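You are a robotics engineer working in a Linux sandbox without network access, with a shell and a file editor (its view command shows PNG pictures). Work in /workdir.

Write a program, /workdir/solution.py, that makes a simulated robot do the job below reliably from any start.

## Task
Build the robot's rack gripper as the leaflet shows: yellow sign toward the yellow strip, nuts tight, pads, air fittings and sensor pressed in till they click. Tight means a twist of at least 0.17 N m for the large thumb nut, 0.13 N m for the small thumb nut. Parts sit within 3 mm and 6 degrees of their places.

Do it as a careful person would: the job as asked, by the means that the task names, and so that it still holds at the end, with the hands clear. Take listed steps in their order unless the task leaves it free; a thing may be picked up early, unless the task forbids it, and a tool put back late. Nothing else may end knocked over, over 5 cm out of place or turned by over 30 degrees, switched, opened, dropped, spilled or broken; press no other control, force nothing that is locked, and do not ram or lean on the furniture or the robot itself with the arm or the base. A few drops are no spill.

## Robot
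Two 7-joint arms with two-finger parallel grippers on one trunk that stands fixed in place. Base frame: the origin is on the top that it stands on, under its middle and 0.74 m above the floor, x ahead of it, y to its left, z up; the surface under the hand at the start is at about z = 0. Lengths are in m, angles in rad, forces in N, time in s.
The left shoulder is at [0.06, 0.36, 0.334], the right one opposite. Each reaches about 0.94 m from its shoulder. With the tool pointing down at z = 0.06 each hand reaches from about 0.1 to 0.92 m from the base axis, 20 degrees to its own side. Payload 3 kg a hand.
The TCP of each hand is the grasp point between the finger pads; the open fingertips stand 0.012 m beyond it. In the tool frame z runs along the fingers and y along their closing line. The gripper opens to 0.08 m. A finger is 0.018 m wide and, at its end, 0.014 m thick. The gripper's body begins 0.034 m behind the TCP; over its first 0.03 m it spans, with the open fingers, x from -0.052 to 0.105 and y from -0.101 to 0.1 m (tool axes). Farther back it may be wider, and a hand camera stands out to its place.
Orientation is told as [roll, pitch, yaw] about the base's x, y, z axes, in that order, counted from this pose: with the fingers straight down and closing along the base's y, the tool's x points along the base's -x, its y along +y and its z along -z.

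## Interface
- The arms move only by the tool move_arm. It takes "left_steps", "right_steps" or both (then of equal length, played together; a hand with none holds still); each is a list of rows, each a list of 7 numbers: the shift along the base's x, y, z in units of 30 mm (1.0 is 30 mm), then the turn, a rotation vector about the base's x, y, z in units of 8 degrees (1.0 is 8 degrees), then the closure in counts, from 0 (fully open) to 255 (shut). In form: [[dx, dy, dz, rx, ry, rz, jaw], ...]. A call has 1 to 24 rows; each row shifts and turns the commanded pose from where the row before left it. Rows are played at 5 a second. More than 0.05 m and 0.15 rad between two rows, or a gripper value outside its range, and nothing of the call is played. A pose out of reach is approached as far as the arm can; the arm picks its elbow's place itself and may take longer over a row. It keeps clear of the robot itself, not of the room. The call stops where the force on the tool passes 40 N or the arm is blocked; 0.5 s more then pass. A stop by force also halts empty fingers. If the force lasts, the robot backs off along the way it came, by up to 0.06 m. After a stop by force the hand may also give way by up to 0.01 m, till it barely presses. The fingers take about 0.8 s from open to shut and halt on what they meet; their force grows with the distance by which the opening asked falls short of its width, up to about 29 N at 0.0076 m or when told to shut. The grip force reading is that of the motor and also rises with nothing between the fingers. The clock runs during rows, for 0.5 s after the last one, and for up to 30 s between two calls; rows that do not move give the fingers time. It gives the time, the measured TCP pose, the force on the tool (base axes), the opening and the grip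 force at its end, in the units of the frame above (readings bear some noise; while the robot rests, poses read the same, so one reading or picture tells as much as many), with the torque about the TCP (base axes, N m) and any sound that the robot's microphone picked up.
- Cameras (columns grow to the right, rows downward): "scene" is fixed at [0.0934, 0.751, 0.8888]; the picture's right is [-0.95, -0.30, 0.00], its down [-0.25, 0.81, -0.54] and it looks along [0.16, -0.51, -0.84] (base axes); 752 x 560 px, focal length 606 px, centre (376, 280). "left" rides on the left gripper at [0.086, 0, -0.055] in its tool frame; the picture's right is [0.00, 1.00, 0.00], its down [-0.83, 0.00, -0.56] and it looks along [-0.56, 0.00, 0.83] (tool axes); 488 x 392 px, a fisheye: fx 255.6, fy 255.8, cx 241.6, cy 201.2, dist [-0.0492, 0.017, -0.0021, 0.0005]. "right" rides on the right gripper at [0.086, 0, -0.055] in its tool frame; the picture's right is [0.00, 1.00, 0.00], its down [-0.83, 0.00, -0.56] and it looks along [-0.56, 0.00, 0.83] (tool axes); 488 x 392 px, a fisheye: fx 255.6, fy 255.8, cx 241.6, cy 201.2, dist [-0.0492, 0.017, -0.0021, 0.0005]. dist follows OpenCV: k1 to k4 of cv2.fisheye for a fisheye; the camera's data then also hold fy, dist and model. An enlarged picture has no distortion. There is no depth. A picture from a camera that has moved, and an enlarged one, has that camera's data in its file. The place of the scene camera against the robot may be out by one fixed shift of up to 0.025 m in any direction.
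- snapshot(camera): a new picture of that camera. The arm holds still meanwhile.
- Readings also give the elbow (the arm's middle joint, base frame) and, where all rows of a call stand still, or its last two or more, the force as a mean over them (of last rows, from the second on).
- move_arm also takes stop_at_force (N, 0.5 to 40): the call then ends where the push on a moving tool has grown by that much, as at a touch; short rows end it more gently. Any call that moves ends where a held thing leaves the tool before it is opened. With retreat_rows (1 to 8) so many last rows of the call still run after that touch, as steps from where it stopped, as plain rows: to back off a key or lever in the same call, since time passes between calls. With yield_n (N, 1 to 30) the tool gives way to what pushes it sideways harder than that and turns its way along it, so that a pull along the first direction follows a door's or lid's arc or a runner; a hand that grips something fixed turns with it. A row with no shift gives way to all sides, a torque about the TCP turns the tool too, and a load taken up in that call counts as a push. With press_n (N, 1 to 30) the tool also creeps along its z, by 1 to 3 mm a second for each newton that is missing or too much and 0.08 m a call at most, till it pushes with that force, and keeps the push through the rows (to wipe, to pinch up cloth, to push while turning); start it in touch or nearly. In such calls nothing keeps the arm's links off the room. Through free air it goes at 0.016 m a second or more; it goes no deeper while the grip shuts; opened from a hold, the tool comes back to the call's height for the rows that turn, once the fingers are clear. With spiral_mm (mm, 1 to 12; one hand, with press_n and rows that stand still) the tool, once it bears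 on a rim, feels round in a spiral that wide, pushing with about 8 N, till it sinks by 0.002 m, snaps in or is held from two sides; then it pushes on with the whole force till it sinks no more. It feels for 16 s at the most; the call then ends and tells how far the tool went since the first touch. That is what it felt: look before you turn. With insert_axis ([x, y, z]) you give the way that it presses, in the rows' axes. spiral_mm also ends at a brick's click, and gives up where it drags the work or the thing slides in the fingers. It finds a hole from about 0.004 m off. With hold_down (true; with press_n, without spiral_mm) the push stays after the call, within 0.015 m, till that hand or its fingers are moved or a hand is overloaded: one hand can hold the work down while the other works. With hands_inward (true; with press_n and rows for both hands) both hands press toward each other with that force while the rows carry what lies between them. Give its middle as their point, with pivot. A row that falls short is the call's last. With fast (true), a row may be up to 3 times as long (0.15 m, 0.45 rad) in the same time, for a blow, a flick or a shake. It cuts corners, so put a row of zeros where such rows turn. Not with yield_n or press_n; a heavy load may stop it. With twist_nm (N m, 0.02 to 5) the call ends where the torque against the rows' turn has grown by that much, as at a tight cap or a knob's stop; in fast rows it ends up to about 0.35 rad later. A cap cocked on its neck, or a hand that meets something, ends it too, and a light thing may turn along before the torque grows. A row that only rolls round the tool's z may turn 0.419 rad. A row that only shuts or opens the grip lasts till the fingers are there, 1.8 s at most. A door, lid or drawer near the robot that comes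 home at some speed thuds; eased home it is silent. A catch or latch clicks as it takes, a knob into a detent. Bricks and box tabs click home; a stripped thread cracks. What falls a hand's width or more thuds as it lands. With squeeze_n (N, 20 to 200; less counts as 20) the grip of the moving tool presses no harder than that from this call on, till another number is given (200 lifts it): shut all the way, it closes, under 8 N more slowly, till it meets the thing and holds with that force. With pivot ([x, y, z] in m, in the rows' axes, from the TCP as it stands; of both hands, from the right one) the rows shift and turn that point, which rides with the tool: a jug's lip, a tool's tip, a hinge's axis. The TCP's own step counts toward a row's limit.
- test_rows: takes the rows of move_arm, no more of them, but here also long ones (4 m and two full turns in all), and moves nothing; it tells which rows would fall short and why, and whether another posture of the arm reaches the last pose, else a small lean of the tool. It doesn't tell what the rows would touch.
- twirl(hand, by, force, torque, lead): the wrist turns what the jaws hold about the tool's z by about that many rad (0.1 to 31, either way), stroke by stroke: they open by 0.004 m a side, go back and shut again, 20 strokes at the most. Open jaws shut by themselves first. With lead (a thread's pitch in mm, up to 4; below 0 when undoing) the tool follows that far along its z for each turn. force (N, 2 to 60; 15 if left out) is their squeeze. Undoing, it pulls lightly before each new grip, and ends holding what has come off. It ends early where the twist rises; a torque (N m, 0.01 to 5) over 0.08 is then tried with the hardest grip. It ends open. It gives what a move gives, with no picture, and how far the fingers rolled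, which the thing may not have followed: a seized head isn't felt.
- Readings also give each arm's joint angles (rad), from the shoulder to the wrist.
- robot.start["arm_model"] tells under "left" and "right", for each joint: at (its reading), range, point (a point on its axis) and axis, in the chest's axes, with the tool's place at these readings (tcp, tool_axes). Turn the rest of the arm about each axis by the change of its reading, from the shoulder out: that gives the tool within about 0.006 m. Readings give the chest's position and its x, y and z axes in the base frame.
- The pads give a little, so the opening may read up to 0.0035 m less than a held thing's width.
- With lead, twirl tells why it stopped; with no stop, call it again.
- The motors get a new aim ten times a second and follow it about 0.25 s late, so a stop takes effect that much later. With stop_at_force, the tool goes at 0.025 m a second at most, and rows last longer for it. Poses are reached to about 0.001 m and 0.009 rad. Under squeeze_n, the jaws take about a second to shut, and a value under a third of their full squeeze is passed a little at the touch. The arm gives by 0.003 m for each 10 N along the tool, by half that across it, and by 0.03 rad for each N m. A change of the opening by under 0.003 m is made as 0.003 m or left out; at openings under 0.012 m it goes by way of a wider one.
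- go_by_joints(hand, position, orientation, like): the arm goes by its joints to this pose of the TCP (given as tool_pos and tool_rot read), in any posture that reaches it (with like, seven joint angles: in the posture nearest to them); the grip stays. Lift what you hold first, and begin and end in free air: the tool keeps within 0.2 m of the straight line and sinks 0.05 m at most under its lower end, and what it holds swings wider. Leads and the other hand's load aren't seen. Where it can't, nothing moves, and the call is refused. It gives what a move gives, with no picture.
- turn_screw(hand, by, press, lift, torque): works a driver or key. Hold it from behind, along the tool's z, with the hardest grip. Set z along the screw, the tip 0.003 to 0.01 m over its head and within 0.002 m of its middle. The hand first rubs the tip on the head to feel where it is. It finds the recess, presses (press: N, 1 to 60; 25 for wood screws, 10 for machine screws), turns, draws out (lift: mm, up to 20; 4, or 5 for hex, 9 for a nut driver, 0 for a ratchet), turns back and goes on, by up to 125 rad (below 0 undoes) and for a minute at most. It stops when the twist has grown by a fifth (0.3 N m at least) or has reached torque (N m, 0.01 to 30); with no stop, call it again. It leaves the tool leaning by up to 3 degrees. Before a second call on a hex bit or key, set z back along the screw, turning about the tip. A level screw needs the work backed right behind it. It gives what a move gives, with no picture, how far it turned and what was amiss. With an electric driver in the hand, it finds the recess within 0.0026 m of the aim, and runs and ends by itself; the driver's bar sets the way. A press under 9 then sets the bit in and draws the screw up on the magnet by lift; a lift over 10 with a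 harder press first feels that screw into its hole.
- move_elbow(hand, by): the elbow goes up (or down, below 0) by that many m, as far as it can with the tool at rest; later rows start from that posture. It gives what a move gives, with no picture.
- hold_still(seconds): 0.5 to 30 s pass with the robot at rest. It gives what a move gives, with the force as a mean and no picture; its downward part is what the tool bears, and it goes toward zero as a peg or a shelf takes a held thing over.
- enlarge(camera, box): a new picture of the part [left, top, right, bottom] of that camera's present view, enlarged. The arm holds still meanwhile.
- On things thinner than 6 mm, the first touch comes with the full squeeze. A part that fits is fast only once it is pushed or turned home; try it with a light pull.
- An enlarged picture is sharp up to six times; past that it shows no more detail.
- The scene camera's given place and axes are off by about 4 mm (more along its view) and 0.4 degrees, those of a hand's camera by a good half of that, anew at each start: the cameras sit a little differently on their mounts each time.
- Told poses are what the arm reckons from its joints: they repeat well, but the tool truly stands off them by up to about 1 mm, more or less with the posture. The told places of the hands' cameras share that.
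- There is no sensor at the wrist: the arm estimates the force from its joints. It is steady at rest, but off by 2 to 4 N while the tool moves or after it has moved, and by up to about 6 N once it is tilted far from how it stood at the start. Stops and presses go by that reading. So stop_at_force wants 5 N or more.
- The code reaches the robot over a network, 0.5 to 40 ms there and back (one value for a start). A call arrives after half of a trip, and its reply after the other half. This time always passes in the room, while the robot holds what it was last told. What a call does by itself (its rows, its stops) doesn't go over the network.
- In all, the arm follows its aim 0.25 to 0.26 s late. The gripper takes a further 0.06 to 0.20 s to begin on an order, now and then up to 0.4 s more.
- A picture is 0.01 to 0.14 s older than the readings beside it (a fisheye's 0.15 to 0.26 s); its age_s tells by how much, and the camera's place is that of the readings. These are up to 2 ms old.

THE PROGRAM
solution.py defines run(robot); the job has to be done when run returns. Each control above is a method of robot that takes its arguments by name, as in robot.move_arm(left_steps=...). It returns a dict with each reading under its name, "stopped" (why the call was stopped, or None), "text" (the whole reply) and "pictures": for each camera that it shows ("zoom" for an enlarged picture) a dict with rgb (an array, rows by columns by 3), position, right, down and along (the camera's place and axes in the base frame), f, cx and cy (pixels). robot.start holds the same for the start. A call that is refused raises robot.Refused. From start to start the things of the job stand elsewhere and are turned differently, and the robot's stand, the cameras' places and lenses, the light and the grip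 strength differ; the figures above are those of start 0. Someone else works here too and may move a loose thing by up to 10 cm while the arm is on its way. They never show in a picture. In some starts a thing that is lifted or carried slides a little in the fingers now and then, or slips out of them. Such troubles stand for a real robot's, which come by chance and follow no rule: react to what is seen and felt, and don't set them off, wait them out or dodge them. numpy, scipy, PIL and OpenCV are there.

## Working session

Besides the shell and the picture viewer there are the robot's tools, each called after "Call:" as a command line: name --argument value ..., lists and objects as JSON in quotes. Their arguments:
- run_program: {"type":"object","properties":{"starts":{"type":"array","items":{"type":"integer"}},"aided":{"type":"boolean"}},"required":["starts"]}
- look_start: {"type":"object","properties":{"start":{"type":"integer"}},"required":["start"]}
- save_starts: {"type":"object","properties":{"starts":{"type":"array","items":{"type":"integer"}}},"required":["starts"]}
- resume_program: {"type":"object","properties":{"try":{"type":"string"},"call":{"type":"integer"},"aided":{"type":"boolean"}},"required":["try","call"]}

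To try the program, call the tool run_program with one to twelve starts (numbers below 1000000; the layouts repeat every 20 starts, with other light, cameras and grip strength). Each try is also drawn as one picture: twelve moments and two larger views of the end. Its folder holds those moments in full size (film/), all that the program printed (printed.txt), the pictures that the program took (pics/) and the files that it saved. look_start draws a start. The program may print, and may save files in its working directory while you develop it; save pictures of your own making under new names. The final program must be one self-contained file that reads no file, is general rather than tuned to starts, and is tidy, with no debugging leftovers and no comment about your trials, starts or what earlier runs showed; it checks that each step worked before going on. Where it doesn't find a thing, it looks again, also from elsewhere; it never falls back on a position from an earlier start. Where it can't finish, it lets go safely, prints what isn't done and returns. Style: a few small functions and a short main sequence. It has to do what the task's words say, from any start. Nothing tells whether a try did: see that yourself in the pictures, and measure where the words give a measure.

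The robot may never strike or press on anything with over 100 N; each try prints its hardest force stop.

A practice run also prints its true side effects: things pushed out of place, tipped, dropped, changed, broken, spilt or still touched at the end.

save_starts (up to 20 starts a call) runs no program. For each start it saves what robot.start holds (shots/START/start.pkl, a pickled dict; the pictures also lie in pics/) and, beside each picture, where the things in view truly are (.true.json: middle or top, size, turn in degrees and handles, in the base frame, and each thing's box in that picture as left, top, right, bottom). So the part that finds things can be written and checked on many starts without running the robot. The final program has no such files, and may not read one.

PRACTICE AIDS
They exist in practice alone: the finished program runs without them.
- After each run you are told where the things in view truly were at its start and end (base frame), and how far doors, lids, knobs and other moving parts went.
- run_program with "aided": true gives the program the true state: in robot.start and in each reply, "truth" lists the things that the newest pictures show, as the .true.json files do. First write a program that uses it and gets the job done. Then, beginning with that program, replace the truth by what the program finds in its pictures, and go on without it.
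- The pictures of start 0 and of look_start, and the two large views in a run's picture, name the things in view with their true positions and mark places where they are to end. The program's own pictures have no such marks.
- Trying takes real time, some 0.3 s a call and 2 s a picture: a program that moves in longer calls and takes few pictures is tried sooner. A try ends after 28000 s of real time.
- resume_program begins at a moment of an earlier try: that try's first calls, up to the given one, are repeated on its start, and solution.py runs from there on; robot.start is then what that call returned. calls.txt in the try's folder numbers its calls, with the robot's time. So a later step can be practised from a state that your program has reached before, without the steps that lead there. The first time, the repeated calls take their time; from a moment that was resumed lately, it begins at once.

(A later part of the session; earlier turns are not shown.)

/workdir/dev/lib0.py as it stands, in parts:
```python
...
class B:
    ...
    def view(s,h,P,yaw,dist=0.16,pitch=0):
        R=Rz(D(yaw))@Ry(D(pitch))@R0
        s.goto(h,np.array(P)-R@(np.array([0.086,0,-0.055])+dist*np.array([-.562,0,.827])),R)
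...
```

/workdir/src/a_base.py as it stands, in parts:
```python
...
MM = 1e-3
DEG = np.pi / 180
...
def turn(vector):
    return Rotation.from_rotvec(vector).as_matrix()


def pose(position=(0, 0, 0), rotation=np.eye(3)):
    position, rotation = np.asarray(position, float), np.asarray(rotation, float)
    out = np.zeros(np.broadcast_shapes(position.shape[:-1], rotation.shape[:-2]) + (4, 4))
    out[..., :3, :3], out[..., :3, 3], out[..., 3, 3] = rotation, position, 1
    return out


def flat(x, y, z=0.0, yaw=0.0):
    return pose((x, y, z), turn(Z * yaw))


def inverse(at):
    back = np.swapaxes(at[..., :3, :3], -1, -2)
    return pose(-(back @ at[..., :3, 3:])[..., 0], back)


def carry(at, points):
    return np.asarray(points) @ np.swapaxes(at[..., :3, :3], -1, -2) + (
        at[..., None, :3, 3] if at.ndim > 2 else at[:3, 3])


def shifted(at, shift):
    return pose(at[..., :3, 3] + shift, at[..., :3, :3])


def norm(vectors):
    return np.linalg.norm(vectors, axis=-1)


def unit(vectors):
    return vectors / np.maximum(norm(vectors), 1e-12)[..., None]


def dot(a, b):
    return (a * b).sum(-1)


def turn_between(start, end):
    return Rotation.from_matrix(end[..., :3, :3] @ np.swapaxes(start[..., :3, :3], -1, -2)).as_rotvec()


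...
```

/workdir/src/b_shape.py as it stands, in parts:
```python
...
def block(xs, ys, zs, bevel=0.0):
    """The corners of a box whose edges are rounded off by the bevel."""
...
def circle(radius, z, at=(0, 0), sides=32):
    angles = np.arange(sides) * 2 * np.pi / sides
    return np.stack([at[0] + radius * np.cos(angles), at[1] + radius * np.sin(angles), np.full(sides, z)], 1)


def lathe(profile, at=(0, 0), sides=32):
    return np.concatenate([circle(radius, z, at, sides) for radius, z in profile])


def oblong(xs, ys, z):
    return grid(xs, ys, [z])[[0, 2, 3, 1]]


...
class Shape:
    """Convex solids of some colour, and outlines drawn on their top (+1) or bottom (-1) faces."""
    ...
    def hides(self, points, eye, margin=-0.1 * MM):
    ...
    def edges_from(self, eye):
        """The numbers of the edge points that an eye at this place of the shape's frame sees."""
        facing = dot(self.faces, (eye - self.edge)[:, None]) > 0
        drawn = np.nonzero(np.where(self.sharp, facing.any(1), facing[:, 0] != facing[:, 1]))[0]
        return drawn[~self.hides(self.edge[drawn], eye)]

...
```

```bash
cd /workdir; cd $(ls -d runs/*|tail -1); pwd; cut -c1-200 printed.txt; python3 -c "
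import pickle
for i,l in enumerate(pickle.load(open('log.pkl','rb'))): print(i,l['tag'],l['pic']['f'],l['pic']['cx'],l['pic']['cy'],l['pic']['rgb'].shape[:2],end=' | ')
"
```

```text
/workdir/runs/006_start4
goto left [0.4  0.45 0.33] err [-0.4  0.1 -0.3] [-0.003 -0.004 -0.002] [0.4, -3.3, 0.1] 2.2
goto right [ 0.35 -0.45  0.33] err [ 0.9 -0.7 -0.4] [0. 0. 0.] [0.2, 0.6, -0.3] 4.8
jump left [0.282 0.191 0.2  ] [ 0.18 -0.75  0.61  3.03  0.56  0.85  0.27] [0.164, -0.759, 0.637, 3.032, 0.576, 0.85, 0.248] 6.9 None
jump left [0.33  0.239 0.2  ] [ 0.47 -0.59 -0.06  3.01 -0.05  0.72 -1.11] [0.469, -0.586, -0.059, 3.014, -0.056, 0.714, -1.11] 11.0 None
jump left [0.33  0.143 0.2  ] [-0.02 -0.52  0.79  2.84  0.54  0.76  1.86] [0.0, -0.504, 0.764, 2.843, 0.524, 0.745, 1.871] 17.4 None
jump left [0.329 0.191 0.2  ] [ 0.71 -0.14  0.14  2.62  2.63 -0.48  1.28] [0.677, -0.136, 0.168, 2.623, 2.628, -0.478, 1.288] 22.7 None
jump left [0.262 0.259 0.2  ] [ 0.05 -0.49 -0.    2.95 -2.59 -0.47  1.93] [-0.026, -0.499, 0.052, 2.967, -2.529, -0.48, 1.859] 32.1 None
jump left [0.37  0.191 0.2  ] [ 0.44 -0.04 -0.05  2.46  0.22  1.29  0.27] [0.354, -0.042, 0.035, 2.463, 0.225, 1.286, 0.265] 38.7 None
jump left [0.304 0.191 0.2  ] [ 0.64 -0.58 -0.04  3.01 -0.03  0.72  0.63] [0.618, -0.581, -0.017, 3.009, -0.012, 0.717, 0.614] 42.1 None
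jump left [0.33  0.136 0.2  ] [ 1.88 -0.58 -1.13  2.67 -0.77  1.15 -3.36] [1.857, -0.552, -1.103, 2.667, -0.744, 1.134, -3.377] 51.6 None
jump left [0.33  0.246 0.2  ] [-0.06 -0.68  0.45  3.03  0.79  0.81 -1.84] [-0.079, -0.679, 0.473, 3.03, 0.798, 0.82, -1.84] 58.2 None
jump left [0.358 0.191 0.2  ] [ 0.53 -0.43 -0.01  2.92 -0.07  0.59 -2.56] [0.545, -0.429, -0.023, 2.915, -0.086, 0.597, -2.55] 63.1 None
jump left [0.315 0.535 0.2  ] [-0.35 -0.55 -0.31  2.97 -0.24  0.71 -3.58] [-0.349, -0.55, -0.312, 2.972, -0.243, 0.707, -3.574] 67.6 None
no ik
jump left [0.267 0.61  0.2  ] [-0.82 -0.39 -0.11  2.83  0.09  0.85 -2.56] [-0.773, -0.389, -0.164, 2.827, 0.07, 0.85, -2.536] 71.4 None
jump left [0.342 0.46  0.2  ] [ 0.94 -0.79 -1.1   2.76 -0.96  1.44 -3.36] [0.916, -0.759, -1.084, 2.761, -0.941, 1.424, -3.372] 76.6 None
jump left [0.335 0.603 0.2  ] [-0.43 -0.13 -0.3   2.54 -0.02  1.09 -3.07] [-0.419, -0.126, -0.314, 2.538, -0.019, 1.091, -3.067] 81.6 None
jump left [0.24  0.535 0.2  ] [-0.43 -0.39 -0.87  2.85 -2.68 -0.44 -1.69] [-0.443, -0.389, -0.862, 2.848, -2.681, -0.447, -1.693] 87.6 None
jump left [0.406 0.465 0.2  ] [-0.4  -0.22  0.14  2.65 -0.05  0.95 -0.24] [-0.372, -0.216, 0.101, 2.651, -0.051, 0.946, -0.239] 93.8 None
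jump left [0.418 0.39  0.2  ] [-0.01 -0.34 -0.03  2.82 -0.32  0.68  1.79] [-0.038, -0.344, 0.007, 2.827, -0.304, 0.672, 1.777] 98.9 None
jump left [0.418 0.54  0.2  ] [-0.59 -0.17  0.08  2.63  0.25  0.79 -2.27] [-0.539, -0.173, 0.026, 2.63, 0.236, 0.794, -2.26] 107.2 None
jump left [0.493 0.465 0.2  ] [-1.48 -0.03  1.25  2.42 -0.02  0.91 -3.36] [-1.194, -0.019, 0.97, 2.424, -0.031, 0.911, -3.348] 111.9 None
jump left [0.3  0.6  0.33] [-0.85 -0.66  0.06  2.69  0.04  1.11 -0.82] [-0.834, -0.663, 0.045, 2.695, 0.033, 1.108, -0.812] 118.2 None
jump right [ 0.298 -0.04   0.2  ] [ 0.82 -0.23  0.12  2.71  0.03  0.65  0.92] [0.789, -0.227, 0.154, 2.712, 0.028, 0.644, 0.916] 120.3 None
jump right [ 0.378 -0.14   0.2  ] [ 0.45 -0.29  0.11  2.79  0.53  0.59 -1.62] [0.476, -0.284, 0.087, 2.789, 0.51, 0.593, -1.606] 129.8 None
-33.92929631506801 is not a number from 0 to 392
jump right [0.36  0.061 0.2  ] [ 0.    0.4   1.05  2.11 -0.52  1.15 -3.36] [-0.002, 0.398, 1.054, 2.107, -0.527, 1.152, -3.356] 138.8 None
-1.230368209740199 is not a number from 0 to 488
jump right [ 0.394 -0.04   0.2  ] [ 0.59 -0.08  0.2   2.58 -0.19  0.53 -2.2 ] [0.571, -0.079, 0.213, 2.581, -0.183, 0.532, -2.201] 146.6 None
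0 plate 594.4 245.1 242.1 (488, 488) | 1 plate 594.0 247.6 243.3 (488, 488) | 2 plate 594.0 244.9 242.1 (488, 488) | 3 plate 592.9 241.6 249.7 (488, 488) | 4 plate 594.4 243.2 244.6 (488, 488) | 5 plate 593.6 242.2 239.6 (488, 488) | 6 platez 1363.3 -62.5 -33.2 (488, 488) | 7 platez 1339.7 -183.3 189.9 (488, 488) | 8 platez 1293.1 627.8 539.1 (488, 488) | 9 platez 1389.9 536.7 27.2 (488, 488) | 10 platez 1437.2 238.5 -49.3 (488, 488) | 11 platez 1298.5 -163.3 480.6 (488, 488) | 12 platez 1300.3 -160.8 480.3 (488, 488) | 13 platez 1437.2 241.2 532.4 (488, 488) | 14 platez 1391.9 538.3 30.9 (488, 488) | 15 platez 1332.1 590.0 530.1 (488, 488) | 16 platez 1365.3 638.5 203.3 (488, 488) | 17 platez 1381.6 -44.5 -19.8 (488, 488) | 18 body 869.3 243.8 241.3 (488, 488) | 19 body 870.1 242.2 243.6 (488, 488) | 20 body 870.1 247.2 242.2 (488, 488) | 21 body 869.3 247.0 242.9 (488, 488) | 22 body 870.1 241.3 244.5 (488, 488) | 23 adapter 787.5 245.7 238.2 (488, 488) | 24 adapter 788.2 242.1 245.2 (488, 488) | 25 adapter 788.2 242.1 242.4 (488, 488) | 26 adapter 788.8 243.6 244.2 (488, 488) | 27 gripper finger 1353.4 595.2 36.5 (488, 488) | 28 gripper finger 1259.8 -256.5 166.4 (488, 488) | 29 large thumb nut 1371.4 0.9 562.8 (488, 488) | 30 large thumb nut 286.2 -126.0 613.6 (488, 488) | 31 small thumb nut 851.8 515.8 870.1 (488, 488) | 32 small thumb nut 729.9 834.6 631.9 (488, 488) | 33 finger pad 1492.6 161.4 184.2 (488, 488) | 34 finger pad 1175.3 -244.8 -46.5 (488, 488) | 35 green air fitting 1009.2 886.7 134.2 (488, 488) | 36 red air fitting 1421.8 48.7 -8.4 (488, 488) | 37 rack sensor 1291.3 531.2 -150.2 (488, 488) | 38 board 418.8 243.0 242.1 (488, 488) | 39 gripper finger 1417.5 429.0 509.4 (488, 488) | 40 gripper finger 1402.5 353.2 -78.4 (488, 488) | 41 large thumb nut 1421.8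 -23.3 92.9 (488, 488) | 42 large thumb nut 1236.3 -128.8 -161.4 (488, 488) | 43 small thumb nut 983.5 -404.5 367.6 (488, 488) | 44 small thumb nut 640.7 -335.0 653.5 (488, 488) | 45 finger pad 1490.3 337.4 213.7 (488, 488) | 46 finger pad 1254.6 688.3 5.1 (488, 488) | 47 red air fitting 1387.8 593.6 163.5 (488, 488) | 48 rack sensor 1205.8 741.3 456.1 (488, 488) | 49 board 418.8 246.0 245.2 (488, 488) | 50 gripper finger 1417.5 67.2 -24.1 (488, 488) | 51 gripper finger 1365.3 193.9 639.9 (488, 488) | 52 large thumb nut 1355.4 618.9 392.4 (488, 488) | 53 small thumb nut 1149.1 820.6 140.5 (488, 488) | 54 small thumb nut 1278.8 635.7 -72.1 (488, 488) | 55 finger pad 1490.3 161.9 309.2 (488, 488) | 56 finger pad 860.5 -286.5 738.8 (488, 488) | 57 green air fitting 1359.3 90.2 -122.4 (488, 488) | 58 red air fitting 1351.4 -130.9 406.1 (488, 488) | 59 rack sensor 1293.1 -153.1 -25.0 (488, 488) | 60 board 419.2 243.4 243.4 (488, 488) | 61 gripper finger 1332.1 -155.6 406.9 (488, 488) | 62 gripper finger 1263.2 756.7 243.4 (488, 488) | 63 large thumb nut 1404.6 437.2 -37.9 (488, 488) | 64 large thumb nut 883.4 807.7 -160.2 (488, 488) | 65 small thumb nut 1215.2 30.8 -246.1 (488, 488) | 66 small thumb nut 1047.9 -294.3 -97.4 (488, 488) | 67 finger pad 1485.5 328.9 325.4 (488, 488) | 68 finger pad 926.6 797.5 649.7 (488, 488) | 69 green air fitting 878.4 -413.0 422.9 (488, 488) | 70 red air fitting 1351.4 478.2 588.7 (488, 488) | 71 rack sensor 1205.8 -138.0 669.7 (488, 488) | 72 board 418.6 243.8 246.0 (488, 488) | 
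```

```bash
cd /workdir; cat > dev/ml.py <<'E'
import sys,cv2,numpy as np,pickle
# ml.py log cols scale idx...
L=pickle.load(open(sys.argv[1],'rb')); cols,sc=int(sys.argv[2]),float(sys.argv[3]); ids=[int(a) for a in sys.argv[4:]]
w=int(488*sc); M=np.zeros(((len(ids)+cols-1)//cols*w,cols*w,3),np.uint8)
for k,i in enumerate(ids):
    im=cv2.resize(L[i]['pic']['rgb'][:,:,::-1],None,fx=sc,fy=sc,interpolation=cv2.INTER_AREA)[:w,:w].copy()
    cv2.putText(im,str(i),(3,14),0,0.5,(255,0,255),1)
    M[k//cols*w:k//cols*w+im.shape[0],k%cols*w:k%cols*w+im.shape[1]]=im
cv2.imwrite('dev/a.png',M)
E
python3 dev/ml.py runs/006_start4/log.pkl 4 0.8 9 10 13 15 19 20 21 22 34 46 32 54 45 55 57 37
```

```text
(no output)
```

View /workdir/dev/a.png

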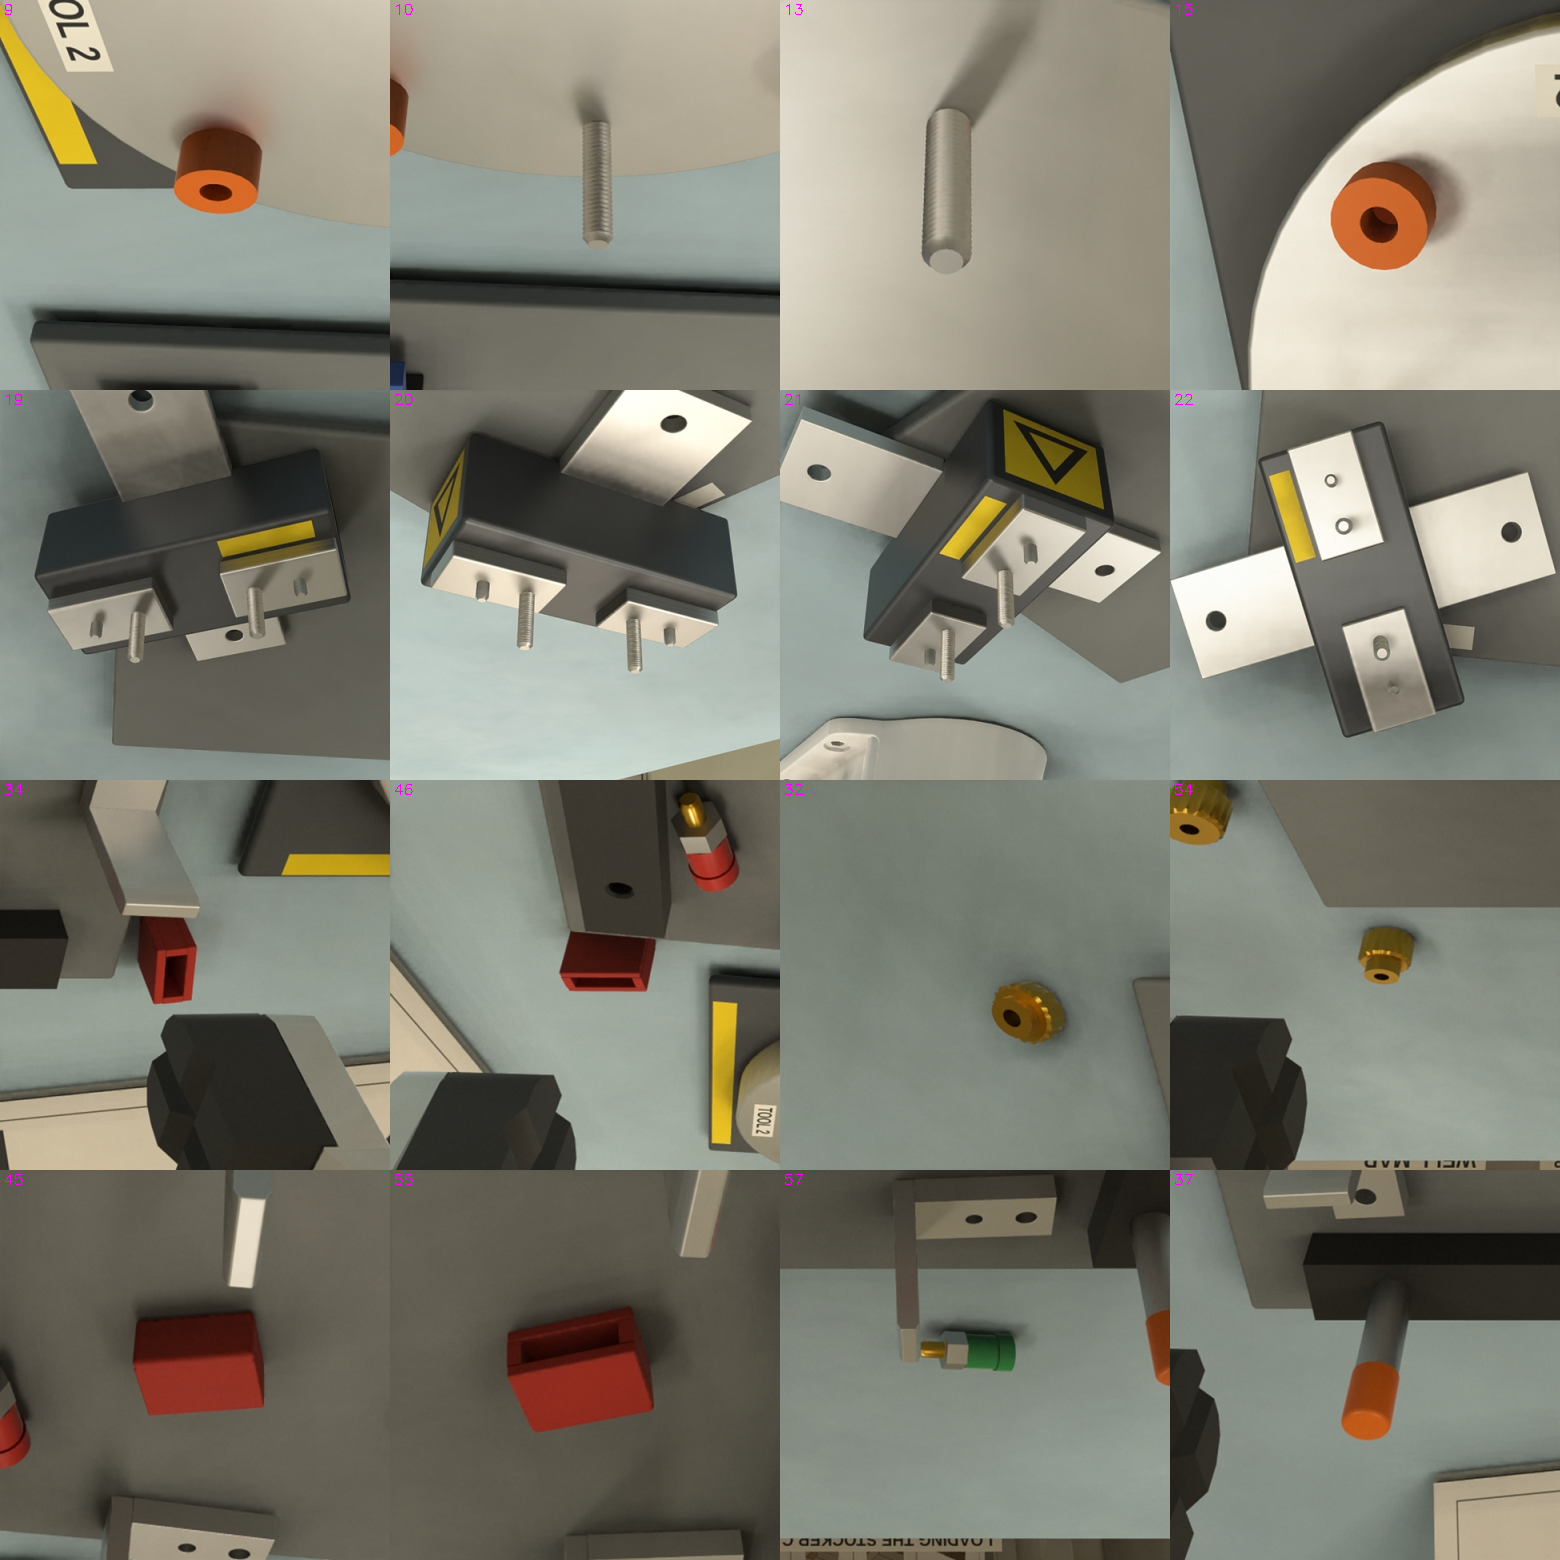

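```bash
cd /workdir; cat > src/e_vision.py <<'E'

# ---------------------------------------------------------------- pictures

class View:
    """An enlarged picture, the pose of its camera and the things known to stand in the way."""

    def __init__(self, picture, camera, screens=()):
        self.image = cv2.GaussianBlur(picture["rgb"].astype(np.float32), (0, 0), 0.7)
        self.focal, self.centre = picture["f"], np.array([picture["cx"], picture["cy"]])
        self.size = np.array(self.image.shape[1::-1])
        self.camera, self.screens = camera, list(screens)

    @property
    def eye(self):
        return self.camera[:3, 3]

    def project(self, points):
        local = (points - self.eye) @ self.camera[:3, :3]
        depth = np.maximum(local[..., 2:], 1e-3)
        return self.centre + self.focal * local[..., :2] / depth, depth

    def rays(self, pixels):
        plane = (pixels - self.centre) / self.focal
        return np.concatenate([plane, np.ones_like(plane[..., :1])], -1) @ self.camera[:3, :3].T

    def on_level(self, pixels, z):
        rays = self.rays(pixels)
        return self.eye + rays * (z - self.eye[2]) / np.minimum(rays[..., 2:], -1e-3)

    def pixel_size(self, point):
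        return float(self.project(point)[1][0]) / self.focal

    def frames(self, points, border=3):
        pixels = self.project(points)[0]
        return ((pixels > border) & (pixels < self.size - 1 - border)).all(-1)

    def sees(self, points):
        clear = self.frames(points)
        for shape, at, margin in self.screens:
            back = inverse(at)
            middle, rays = carry(at, shape.middle) - self.eye, unit(points - self.eye)
            near = clear & (norm(np.cross(rays, middle)) < shape.radius + 2 * MM)
            if near.any():
                clear[near] = ~shape.hides(carry(back, points[near]), carry(back, self.eye), margin)
        return clear

    def colours(self, pixels):
        pixels = pixels.astype(np.float32)
        return cv2.remap(self.image, pixels[..., 0], pixels[..., 1], cv2.INTER_LINEAR, borderMode=cv2.BORDER_REPLICATE)

    def find_edges(self, points, tangents, reach):
        """Looks across each projected edge point: pixel normals, offsets of the edges found, and their strength."""
        pixels = self.project(points)[0]
        along = self.project(points + 1e-4 * tangents)[0] - pixels
        along = unit(along)
        normals = along[:, ::-1] * (1, -1)
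        steps = np.arange(-int(reach) - 3, int(reach) + 4)
        lines = pixels[:, None] + steps[:, None] * normals[:, None]
        profile = sum(self.colours(lines + shift * along[:, None]) for shift in (-2, 0, 2)) / 3
        slope = norm(profile[:, 2:] - profile[:, :-2])
        contrast = slope[:, 1:-1] / (profile[:, 2:-2].mean(-1) + 40)
        peak = (slope[:, 1:-1] >= slope[:, 2:]) & (slope[:, 1:-1] >= slope[:, :-2])
        strength = peak * contrast ** 2 / (contrast ** 2 + 0.09 ** 2)
        best = (strength * np.exp(-0.7 * (steps[2:-2] / reach) ** 2)).argmax(1)
        rows = np.arange(len(best))
        before, top, after = (slope[rows, best + k] for k in range(3))
        offset = steps[best + 2] + np.clip((after - before) / np.maximum(2 * (2 * top - before - after), 1e-6), -1, 1)
        return normals, offset, strength[rows, best]


def visible_edges(shape, at, view):
    drawn = shape.edges_from(carry(inverse(at), view.eye))
    drawn = drawn[view.sees(carry(at, shape.edge[drawn]))]
    points, tangents = carry(at, shape.edge[drawn]), shape.tangent[drawn] @ at[:3, :3].T
    return points, tangents, shape.length[drawn] * norm(np.cross(tangents, unit(points - view.eye)))


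def edge_equations(shape, at, view, reach, pivot):
    """Weighted equations for the small shift and turn about the pivot that lay the shape's edges on the picture's."""
    points, tangents, lengths = visible_edges(shape, at, view)
    if not len(points):
        return np.zeros((0, 6)), np.zeros(0)
    pixel = view.pixel_size(carry(at, shape.middle))
    reach = np.clip(reach / pixel, 1.5, 40)
    normals, offset, strength = view.find_edges(points, tangents, reach)
    pixels, depth = view.project(points)
    slant = -dot(normals, pixels - view.centre)[:, None] / view.focal
    pull = (np.hstack([normals, slant]) * view.focal / depth) @ view.camera[:3, :3].T
    weight = np.sqrt(strength * lengths / (8 * MM) / (1 + (2.5 * offset / reach) ** 2) ** 2)
    weight = weight / np.hypot(0.4, 0.1 * MM / pixel)
    return np.hstack([pull, np.cross(points - pivot, pull)]) * weight[:, None], offset * weight


def nudged(at, step, pivot):
    rotation = turn(step[3:])
    return pose(pivot + step[:3] - rotation @ pivot, rotation) @ at


def fit(shape, at, views, reach=3 * MM, doubt=None, rounds=9):
    """Refines a pose. doubt: how far it may be off, along and about the base's axes, or that as an information matrix."""
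    doubt = np.array((0.02,) * 3 + (0.5,) * 3 if doubt is None else doubt)
    prior, start = np.diag(doubt ** -2.0) if doubt.ndim == 1 else doubt, at
    for reach in np.geomspace(reach, 0.35 * MM, rounds):
        pivot = carry(at, shape.middle)
        rows, values = map(np.concatenate, zip(*[edge_equations(shape, at, view, reach, pivot) for view in views]))
        back = np.concatenate([carry(start, shape.middle) - pivot, turn_between(at, start)])
        at = nudged(at, np.linalg.solve(rows.T @ rows + prior, rows.T @ values + prior @ back), pivot)
    return at


def edge_support(shape, at, view):
    """The length of the edges in sight, and how much of it the picture bears out."""
    points, tangents, lengths = visible_edges(shape, at, view)
    if not len(points):
        return 0.0, 0.0
    reach = max(1.5, 0.5 * MM / view.pixel_size(carry(at, shape.middle)))
    _, offset, strength = view.find_edges(points, tangents, reach)
    return lengths.sum(), (lengths * strength * np.exp(-0.7 * (offset / reach) ** 2)).sum()

E
cat > dev/models.py <<'E'
# parametrised models for measuring
def plate(p):
    solids=[('grey',block((-p.bx,p.bx),(-p.by0,p.by1),(0,p.bz),p.bb)),('metal',lathe([(p.R,p.bz),(p.R,p.dz-p.dc),(p.R-p.dc,p.dz)],sides=64))]
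    outl=[(1,oblong((-p.sx,p.sx),(-p.sy0,-p.sy1),p.bz))]
    for c,at in (('green',(-p.ax,p.ay)),('red',(p.ax,p.ay)),('orange',(p.ax,-p.ay))):
        solids.append((c,lathe([(p.sr,p.dz),(p.sr,p.sz)],at))); outl.append((1,circle(p.hr,p.sz,at)))
    for s in (-1,1): solids.append(('metal',lathe([(p.tr,p.dz),(p.tr,p.tz-p.tc),(p.tr-p.tc,p.tz)],(s*p.tx,0),16)))
    return solids,outl,2.0
plate.p=dict(bx=88,by0=94,by1=88,bz=6,bb=1.5,R=80,dz=22,dc=1,sx=76,sy0=92,sy1=84,ax=47,ay=47.5,sr=8.5,sz=32,hr=3.3,tr=3,tz=51,tc=1,tx=59)
plate.fix=['bb','dc','tc']
def adapter(p):
    return [('blue',block((-p.a,p.a),(-p.b,p.b),(0,p.h),p.bb))],[(1,circle(p.hr,p.h,(s*p.hx,0))) for s in (-1,1)],1.5
adapter.p=dict(a=73,b=25,h=8,bb=0,hr=3.5,hx=58.5); adapter.fix=['bb']
def body(p):
    solids=[('grey',block((-p.a,p.a),(-p.b,p.b),(0,p.h),p.bb)),('metal',block((-p.fa,p.fa),(-p.fb,p.fb),(0,p.fh)))]
    outl=[(1,circle(p.hr,p.fh,(s*p.hx,0))) for s in (-1,1)]+[(1,oblong((p.yx0,p.yx1),(-p.yy0,-p.yy1),p.h))]
    for s in (-1,1):
        solids+=[('metal',block((-p.ja,p.ja),sorted((s*p.j0,s*p.j1)),(p.h,p.jh))),
          ('metal',lathe([(p.tr,p.jh),(p.tr,p.tz-p.tc),(p.tr-p.tc,p.tz)],(0,s*p.ty),16)),
          ('metal',lathe([(p.pr,p.jh),(p.pr,p.pz-p.tc),(p.pr-p.tc,p.pz)],(0,s*p.py),16))]
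    return solids,outl,1.5
body.p=dict(a=21,b=50,h=34,bb=2,fa=70,fb=20,fh=6,hr=3.5,hx=58.5,yx0=12,yx1=19,yy0=44,yy1=12,ja=11,j0=12,j1=50,jh=40,tr=2.5,tz=59,tc=0.8,ty=20,pr=2,pz=46,py=35); body.fix=['bb','tc']
def finger(p):
    up=np.vstack([block((-p.a,p.a),(p.u,p.e),(0,p.k)),oblong((-p.a+p.tx,p.a-p.tx),(p.u+p.ty,p.e-p.ty),p.h)])
    return [('metal',block((-p.a,p.a),(-p.b,p.e),(0,p.f))),('metal',up)],[(1,circle(p.r1,p.f,(0,-p.y1))),(1,circle(p.r2,p.f,(0,p.y2)))],1.0
finger.p=dict(a=10,u=17,e=23,k=44,tx=1,ty=1,h=47,b=23,f=7,r1=3,y1=15,r2=2.4,y2=0); finger.fix=['b']
def nut(p):
    return [('c',lathe([(p.br,0),(p.br,p.bz)])),('c',lathe([(p.R-p.c,p.bz),(p.R,p.bz+p.c),(p.R,p.h-p.c),(p.R-p.c,p.h)]))],[(1,circle(p.hr,p.h)),(-1,circle(p.hr,0))],1.0
def large(p): return nut(p)
def small(p): return nut(p)
large.p=dict(br=7.5,bz=6,R=12,c=1,h=18,hr=3); large.fix=['c']
small.p=dict(br=6,bz=5,R=9.5,c=1,h=16,hr=2.5); small.fix=['c']
def pad(p):
    return [('red',np.vstack([block((-p.a,p.a),(-p.b,p.b),(0,p.h),p.bb)]))],[(-1,oblong((-p.sa,p.sa),(-p.sb,p.sb),0))],1.0
pad.p=dict(a=13.5,b=6.5,h=20,bb=0,sa=10.3,sb=3.3); pad.fix=['bb']
def fitting(p):
    return [('brass',lathe([(p.tr-p.tc,0),(p.tr,p.tk),(p.tr,p.z1)],sides=24)),('metal',lathe([(p.hr,p.z1),(p.hr,p.z2)],sides=6)),
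       ('c',lathe([(p.r,p.z2),(p.r,p.z3)])),('c',lathe([(p.R,p.z3),(p.R,p.h)]))],[],1.0
fitting.p=dict(tr=3,tc=1,tk=1.5,z1=9,hr=7.2,z2=17,r=6.3,z3=29,R=6.8,h=35); fitting.fix=['tk']
def sensor(p):
    return [('metal',lathe([(p.r,9),(p.r,p.z2)])),('orange',lathe([(p.R,p.z2),(p.R,p.h-p.c),(p.R-p.c,p.h)]))],[],1.0
sensor.p=dict(r=6,z2=41,R=6.3,h=55,c=1); sensor.fix=['h']
E
cat > dev/dims.py <<'E'
import sys,pickle,types
exec(''.join(open('src/'+f).read() for f in ('a_base.py','b_shape.py','e_vision.py'))+open('dev/models.py').read())
from scipy.spatial import cKDTree
np.set_printoptions(precision=2,suppress=True,linewidth=170)
DOWN=np.diag([-1.,1,-1])
def toolpose(l): h=l['cam']; return pose(l['r'][h+'_tool_pos'], Rotation.from_euler('xyz',l['r'][h+'_tool_rot']).as_matrix()@DOWN)
def campose(p): return pose(p['position'],Rotation.from_matrix(np.array([p['right'],p['down'],p['along']]).T).as_matrix())
def mk(model,p): s,o,sp=model(types.SimpleNamespace(**p)); return Shape(s,o,sp)
def mkview(l,C=np.eye(4)): T=toolpose(l); return View(l['pic'],T@C@inverse(T)@campose(l['pic']))
def draw(items,out='dev/a.png',cols=3,sc=1.0):
    ims=[]
    for shape,at,v in items:
        im=np.clip(v.image[:,:,::-1]*1.3,0,255).astype(np.uint8); im=cv2.resize(im,None,fx=sc,fy=sc)
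        for p in v.project(visible_edges(shape,at,v)[0])[0]: cv2.circle(im,tuple(np.round(((p+.5)*sc-.5)*16).astype(int)),10,(255,0,255),-1,cv2.LINE_AA,4)
        ims.append(im)
    while len(ims)%cols: ims.append(ims[0]*0)
    cv2.imwrite(out,np.vstack([np.hstack(ims[i:i+cols]) for i in range(0,len(ims),cols)]))
def measure(model,groups,reaches=(2,1.5,1,.7,.5,.4,.35),camfree=0.3):
    """groups: list of [pose, [views]]; each view has a free image-plane shift (camfree mm)"""
    p=dict(model.p); names=[k for k in p if k not in model.fix]
    for reach in reaches:
        S=mk(model,p); alt=[mk(model,{**p,k:p[k]+0.05}) for k in names]
        nv=sum(len(g[1]) for g in groups); N=len(names)+6*len(groups)+3*nv
        A=[];b=[];vi=0
        for gi,(at,views) in enumerate(groups):
            for v in views:
                pts,tan,ln=visible_edges(S,at,v); 
                if len(pts):
                    pix=v.pixel_size(carry(at,S.middle)); r=max(1.5,reach*MM/pix)
                    n,off,st=v.find_edges(pts,tan,r); px,dep=v.project(pts)
                    w=np.sqrt(st*ln/(4*MM)/(1+(2.5*off/r)**2)**2)/0.5
                    pull=(np.hstack([n,-dot(n,px-v.centre)[:,None]/v.focal])*v.focal/dep)@v.camera[:3,:3].T
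                    J=np.zeros((len(pts),N)); piv=carry(at,S.middle)
                    loc=carry(inverse(at),pts); tl=tan@at[:3,:3]
                    for k,Sk in enumerate(alt):
                        best=None
                        d,j=cKDTree(Sk.edge).query(loc,8)
                        dd=Sk.edge[j]-loc[:,None]; dd-=dot(dd,Sk.tangent[j])[...,None]*Sk.tangent[j]
                        cost=norm(dd)+(abs(dot(Sk.tangent[j],tl[:,None]))<0.995)*1.0; m=cost.argmin(1); ii=np.arange(len(m))
                        dv=dd[ii,m]*(cost[ii,m]<0.1*MM)[:,None]
                        J[:,k]=dot(pull,dv@at[:3,:3].T)/0.05
                    o=len(names)+6*gi; J[:,o:o+6]=np.hstack([pull,np.cross(pts-piv,pull)])
                    o=len(names)+6*len(groups)+3*vi; J[:,o:o+3]=-pull
                    A.append(J*w[:,None]); b.append(off*w)
                vi+=1
        A=np.vstack(A); b=np.concatenate(b)
        pr=np.r_[[1.5]*len(names),[.02,.02,.02,.3,.3,.3]*len(groups),[camfree*MM]*(3*nv)]**-2.
        H=A.T@A+np.diag(pr); g=A.T@b
        allv=[v for g_ in groups for v in g_[1]]
        for v in allv: v.__dict__.setdefault('sh',np.zeros(3))
        g[-3*nv:]-=np.concatenate([v.sh for v in allv])*pr[-3*nv:]
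        x=np.linalg.solve(H,g); sd=np.sqrt(np.diag(np.linalg.inv(H)))
        for k,nm in enumerate(names): p[nm]+=x[k]
        for gi,g_ in enumerate(groups): o=len(names)+6*gi; g_[0]=nudged(g_[0],x[o:o+6],carry(g_[0],S.middle))
        for k,v in enumerate(allv): d=x[N-3*nv+3*k:][:3]; v.sh=v.sh+d; v.camera=shifted(v.camera,d)
    print(model.__name__,' '.join(f'{k}={p[k]:.2f}({sd[i]:.2f})' for i,k in enumerate(names)))
    for g_ in groups: print('  pose',g_[0][:3,3]*1000,Rotation.from_matrix(g_[0][:3,:3]).as_euler('xyz',degrees=True))
    model.p=p; return mk(model,p)
def handeye(S,at,ls,rounds=3):
    C=np.eye(4); each=[at]*len(ls)
    for it in range(rounds):
        each=[fit(S,at,[mkview(l,C)],4*MM if it==0 else 1.5*MM,doubt=[.005]*3+[.02]*3) for l in ls]
        from scipy.optimize import least_squares
        raw=[inverse(toolpose(l)@C)@e for l,e in zip(ls,each)]
        def res(x):
            Cx=pose(x[:3],turn(x[3:6])); A=nudged(at,x[6:],at[:3,3]); out=[]
            for l,r in zip(ls,raw):
                E=toolpose(l)@Cx@r; out+=[(E-A)[:3,3]*1000,turn_between(A,E)*100]
            return np.concatenate(out)
        s=least_squares(res,np.zeros(12)); C=pose(s.x[:3],turn(s.x[3:6])); at=nudged(at,s.x[6:],at[:3,3])
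    print('C',s.x[:3]*1000,s.x[3:6]/DEG,'plate',at[:3,3]*1000,Rotation.from_matrix(at[:3,:3]).as_euler('xyz',degrees=True)); print(s.fun.reshape(-1,6))
    return C,at
E
cat > dev/d1.py <<'E'
exec(open('dev/dims.py').read())
L=pickle.load(open('runs/006_start4/log.pkl','rb'))
S=mk(plate,plate.p); at=flat(0.33-0.003,0.191,0,90*DEG)
C,at=handeye(S,at,L[:6])
for i in range(2):
    g=[[at,[mkview(l,C) for l in L[:18]]]]; S=measure(plate,g); at=g[0][0]
    C,at=handeye(S,at,L[:6])
g2=[[flat(.267,.535,.011,107*DEG),[mkview(l,C) for l in L[18:23]]]]
S2=measure(body,g2,(3,2,2,1.5,1,.7,.5,.4,.35))
g3=[[flat(.418,.465,.018,-96*DEG),[mkview(l,C) for l in L[23:27]]]]
S3=measure(adapter,g3)
draw([(S,g[0][0],g[0][1][i]) for i in (1,9,15)]+[(S2,g2[0][0],g2[0][1][i]) for i in (1,3,4)])
E
time python3 dev/d1.py
```

```text
C [-1.33  0.54  0.38] [-0.09 -0.04 -0.09] plate [327.05 191.45   2.26] [-0.05 -0.02 90.06]
[[ 0.31 -0.01 -0.01 -0.01 -0.21 -0.1 ]
 [-0.19  0.06  0.04  0.38  0.31 -0.22]
 [-0.2  -0.14 -0.09 -0.29  0.05 -0.11]
 [ 0.15  0.01  0.04  0.07  0.12 -0.04]
 [-0.12 -0.04  0.09 -0.22 -0.29  0.54]
 [ 0.04  0.12 -0.06  0.06  0.01 -0.07]]
plate bx=88.04(0.05) by0=93.97(0.06) by1=88.07(0.06) bz=4.71(0.15) R=80.04(0.05) dz=20.96(0.14) sx=75.30(0.06) sy0=92.31(0.06) sy1=83.23(0.05) ax=46.06(0.03) ay=47.04(0.03) sr=8.53(0.01) sz=30.91(0.14) hr=3.32(0.01) tr=3.01(0.01) tz=47.49(0.15) tx=58.13(0.04)
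  pose [327.   191.45   3.46] [-0.08  0.09 90.02]
C [-1.45  0.71  0.43] [-0.1  -0.    0.07] plate [326.96 191.57   3.33] [-0.08  0.06 89.87]
[[ 0.38  0.   -0.05  0.   -0.16 -0.03]
 [-0.18  0.3  -0.03 -0.04  0.03  0.  ]
 [-0.19 -0.14 -0.15 -0.14  0.08 -0.05]
 [ 0.1  -0.11 -0.02  0.11  0.03 -0.03]
 [-0.16 -0.11  0.31  0.05  0.03  0.1 ]
 [ 0.05  0.07 -0.06  0.02 -0.01 -0.  ]]
plate bx=88.01(0.05) by0=93.94(0.06) by1=88.06(0.06) bz=4.65(0.15) R=80.00(0.05) dz=20.95(0.14) sx=75.28(0.06) sy0=92.29(0.06) sy1=83.22(0.05) ax=46.04(0.03) ay=47.02(0.03) sr=8.53(0.01) sz=30.89(0.14) hr=3.31(0.01) tr=3.01(0.01) tz=47.51(0.15) tx=58.09(0.04)
  pose [327.01 191.47   3.49] [-0.08  0.08 89.87]
C [-1.52  0.7   0.49] [-0.1   0.    0.07] plate [326.96 191.57   3.36] [-0.08  0.06 89.87]
[[ 0.36  0.   -0.04  0.   -0.16 -0.02]
 [-0.18  0.31 -0.03 -0.04  0.03  0.  ]
 [-0.19 -0.14 -0.14 -0.13  0.07 -0.05]
 [ 0.1  -0.11 -0.03  0.11  0.02 -0.03]
 [-0.15 -0.12  0.3   0.05  0.04  0.09]
 [ 0.06  0.07 -0.06  0.02  0.   -0.  ]]
body a=21.95(0.03) b=49.97(0.05) h=34.16(0.05) fa=69.89(0.07) fb=19.71(0.02) fh=5.78(0.04) hr=3.80(0.03) hx=58.07(0.07) yx0=12.46(0.04) yx1=19.54(0.04) yy0=43.04(0.07) yy1=12.95(0.07) ja=10.73(0.02) j0=11.33(0.03) j1=48.55(0.06) jh=39.64(0.06) tr=2.51(0.02) tz=58.88(0.10) ty=20.05(0.03) pr=2.00(0.03) pz=45.65(0.13) py=35.06(0.05)
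  pose [267.46 535.43  11.22] [ -0.06   0.12 106.68]
adapter a=72.91(0.08) b=24.89(0.03) h=7.75(0.04) hr=3.65(0.03) hx=58.06(0.07)
  pose [418.14 465.09  18.45] [  0.18  -0.07 -95.92]
real	0m38.275s
user	1m14.251s
sys	0m0.638s
```

View /workdir/dev/a.png

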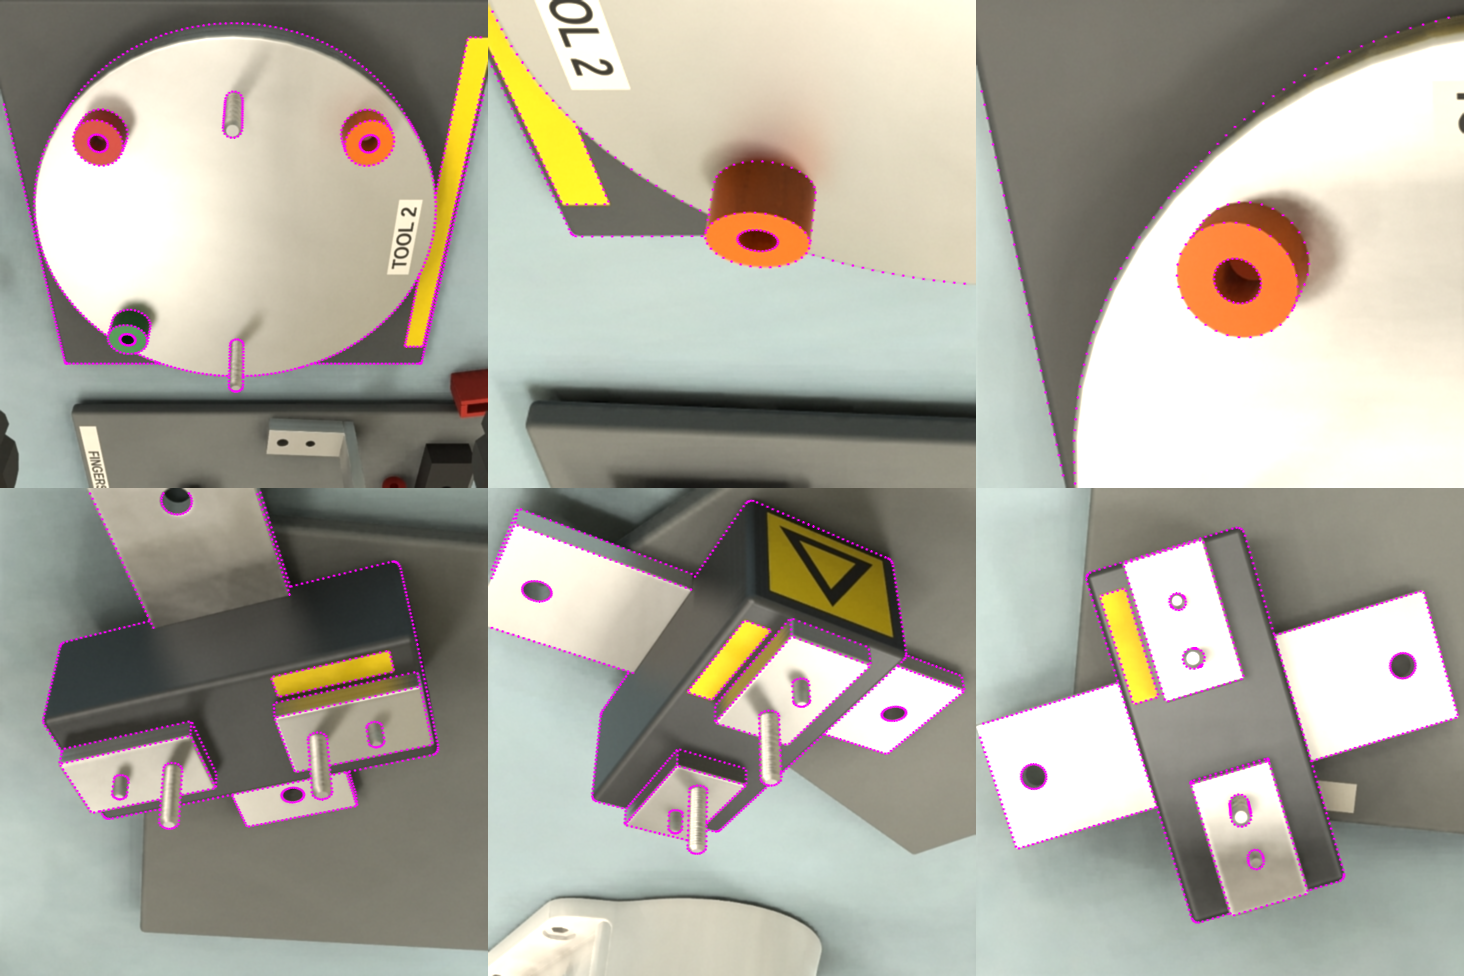

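```bash
cd /workdir; cat >> dev/models.py <<'E'
plate.p.update(bx=88,by0=94,by1=88,bz=8.1,R=80,dz=24.3,sx=75.3,sy0=92.3,sy1=83.2,ax=46,ay=47,sr=8.5,sz=34.3,hr=3.3,tz=51,tx=58)
def board(p):
    return [('grey',block((-p.a,p.a),(-p.b,p.b),(0,p.h),p.bb)),('black',block((-p.x0,p.x1),(p.y0,p.y1),(p.h,p.rh)))],[(1,oblong((-p.lx0,-p.lx1),(-p.ly0,-p.ly1),p.h))]+[(1,circle(p.hr,p.rh,(x,p.hy))) for x in (p.h1,p.h2)],3.0
board.p=dict(a=110,b=115,h=11,bb=2,x0=82,x1=82,y0=79,y1=105,rh=24,lx0=102,lx1=18,ly0=110,ly1=98,hr=4,hy=92,h1=0,h2=-60); board.fix=['bb']
E
cat > dev/d2.py <<'E'
exec(open('dev/dims.py').read())
L=pickle.load(open('runs/006_start4/log.pkl','rb'))
S=mk(board,board.p); at=flat(0.352,-0.04,0,-90*DEG)
ls=[L[i] for i in (38,49,60,72)]
g=[[at,[mkview(l) for l in ls]]]; S=measure(board,g,(6,5,4,3,2,1.5,1,.7),camfree=1.5)
C,at=handeye(S,g[0][0],ls)
g=[[at,[mkview(l,C) for l in ls]]]; S=measure(board,g,(2,1.5,1,.7))
pickle.dump(C,open('dev/C4.pkl','wb'))
draw([(S,g[0][0],v) for v in g[0][1]],cols=2)
E
export OPENBLAS_NUM_THREADS=1; time python3 dev/d2.py
```

```text
board a=108.24(0.35) b=113.23(0.36) h=11.64(0.20) x0=83.44(0.28) x1=83.36(0.28) y0=78.52(0.26) y1=102.40(0.33) rh=24.20(0.20) lx0=98.47(0.36) lx1=19.79(0.15) ly0=109.95(0.36) ly1=100.95(0.33) hr=3.16(0.08) hy=89.92(0.31) h1=-0.11(0.16) h2=-59.26(0.25)
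  pose [352.35 -40.35   0.01] [ -0.22  -0.05 -90.08]
C [-0.    0.49 -1.09] [ 0.04 -0.08  0.22] plate [352.24 -40.38   1.28] [ -0.22  -0.09 -90.29]
[[ 0.25 -0.13  0.1  -0.01  0.15 -0.02]
 [-0.17  0.13 -0.58 -0.05 -0.17 -0.04]
 [-0.15  0.15  0.12  0.08 -0.24 -0.06]
 [ 0.07 -0.15  0.36 -0.02  0.26  0.12]]
board a=108.13(0.10) b=113.14(0.10) h=11.88(0.18) x0=83.42(0.11) x1=83.39(0.10) y0=78.49(0.08) y1=102.36(0.10) rh=24.37(0.17) lx0=98.32(0.18) lx1=19.76(0.14) ly0=109.91(0.11) ly1=100.92(0.10) hr=3.15(0.08) hy=89.89(0.14) h1=-0.08(0.16) h2=-59.24(0.18)
  pose [352.29 -40.35   1.15] [ -0.22  -0.08 -90.3 ]
real	0m7.545s
user	0m6.949s
sys	0m0.592s
```

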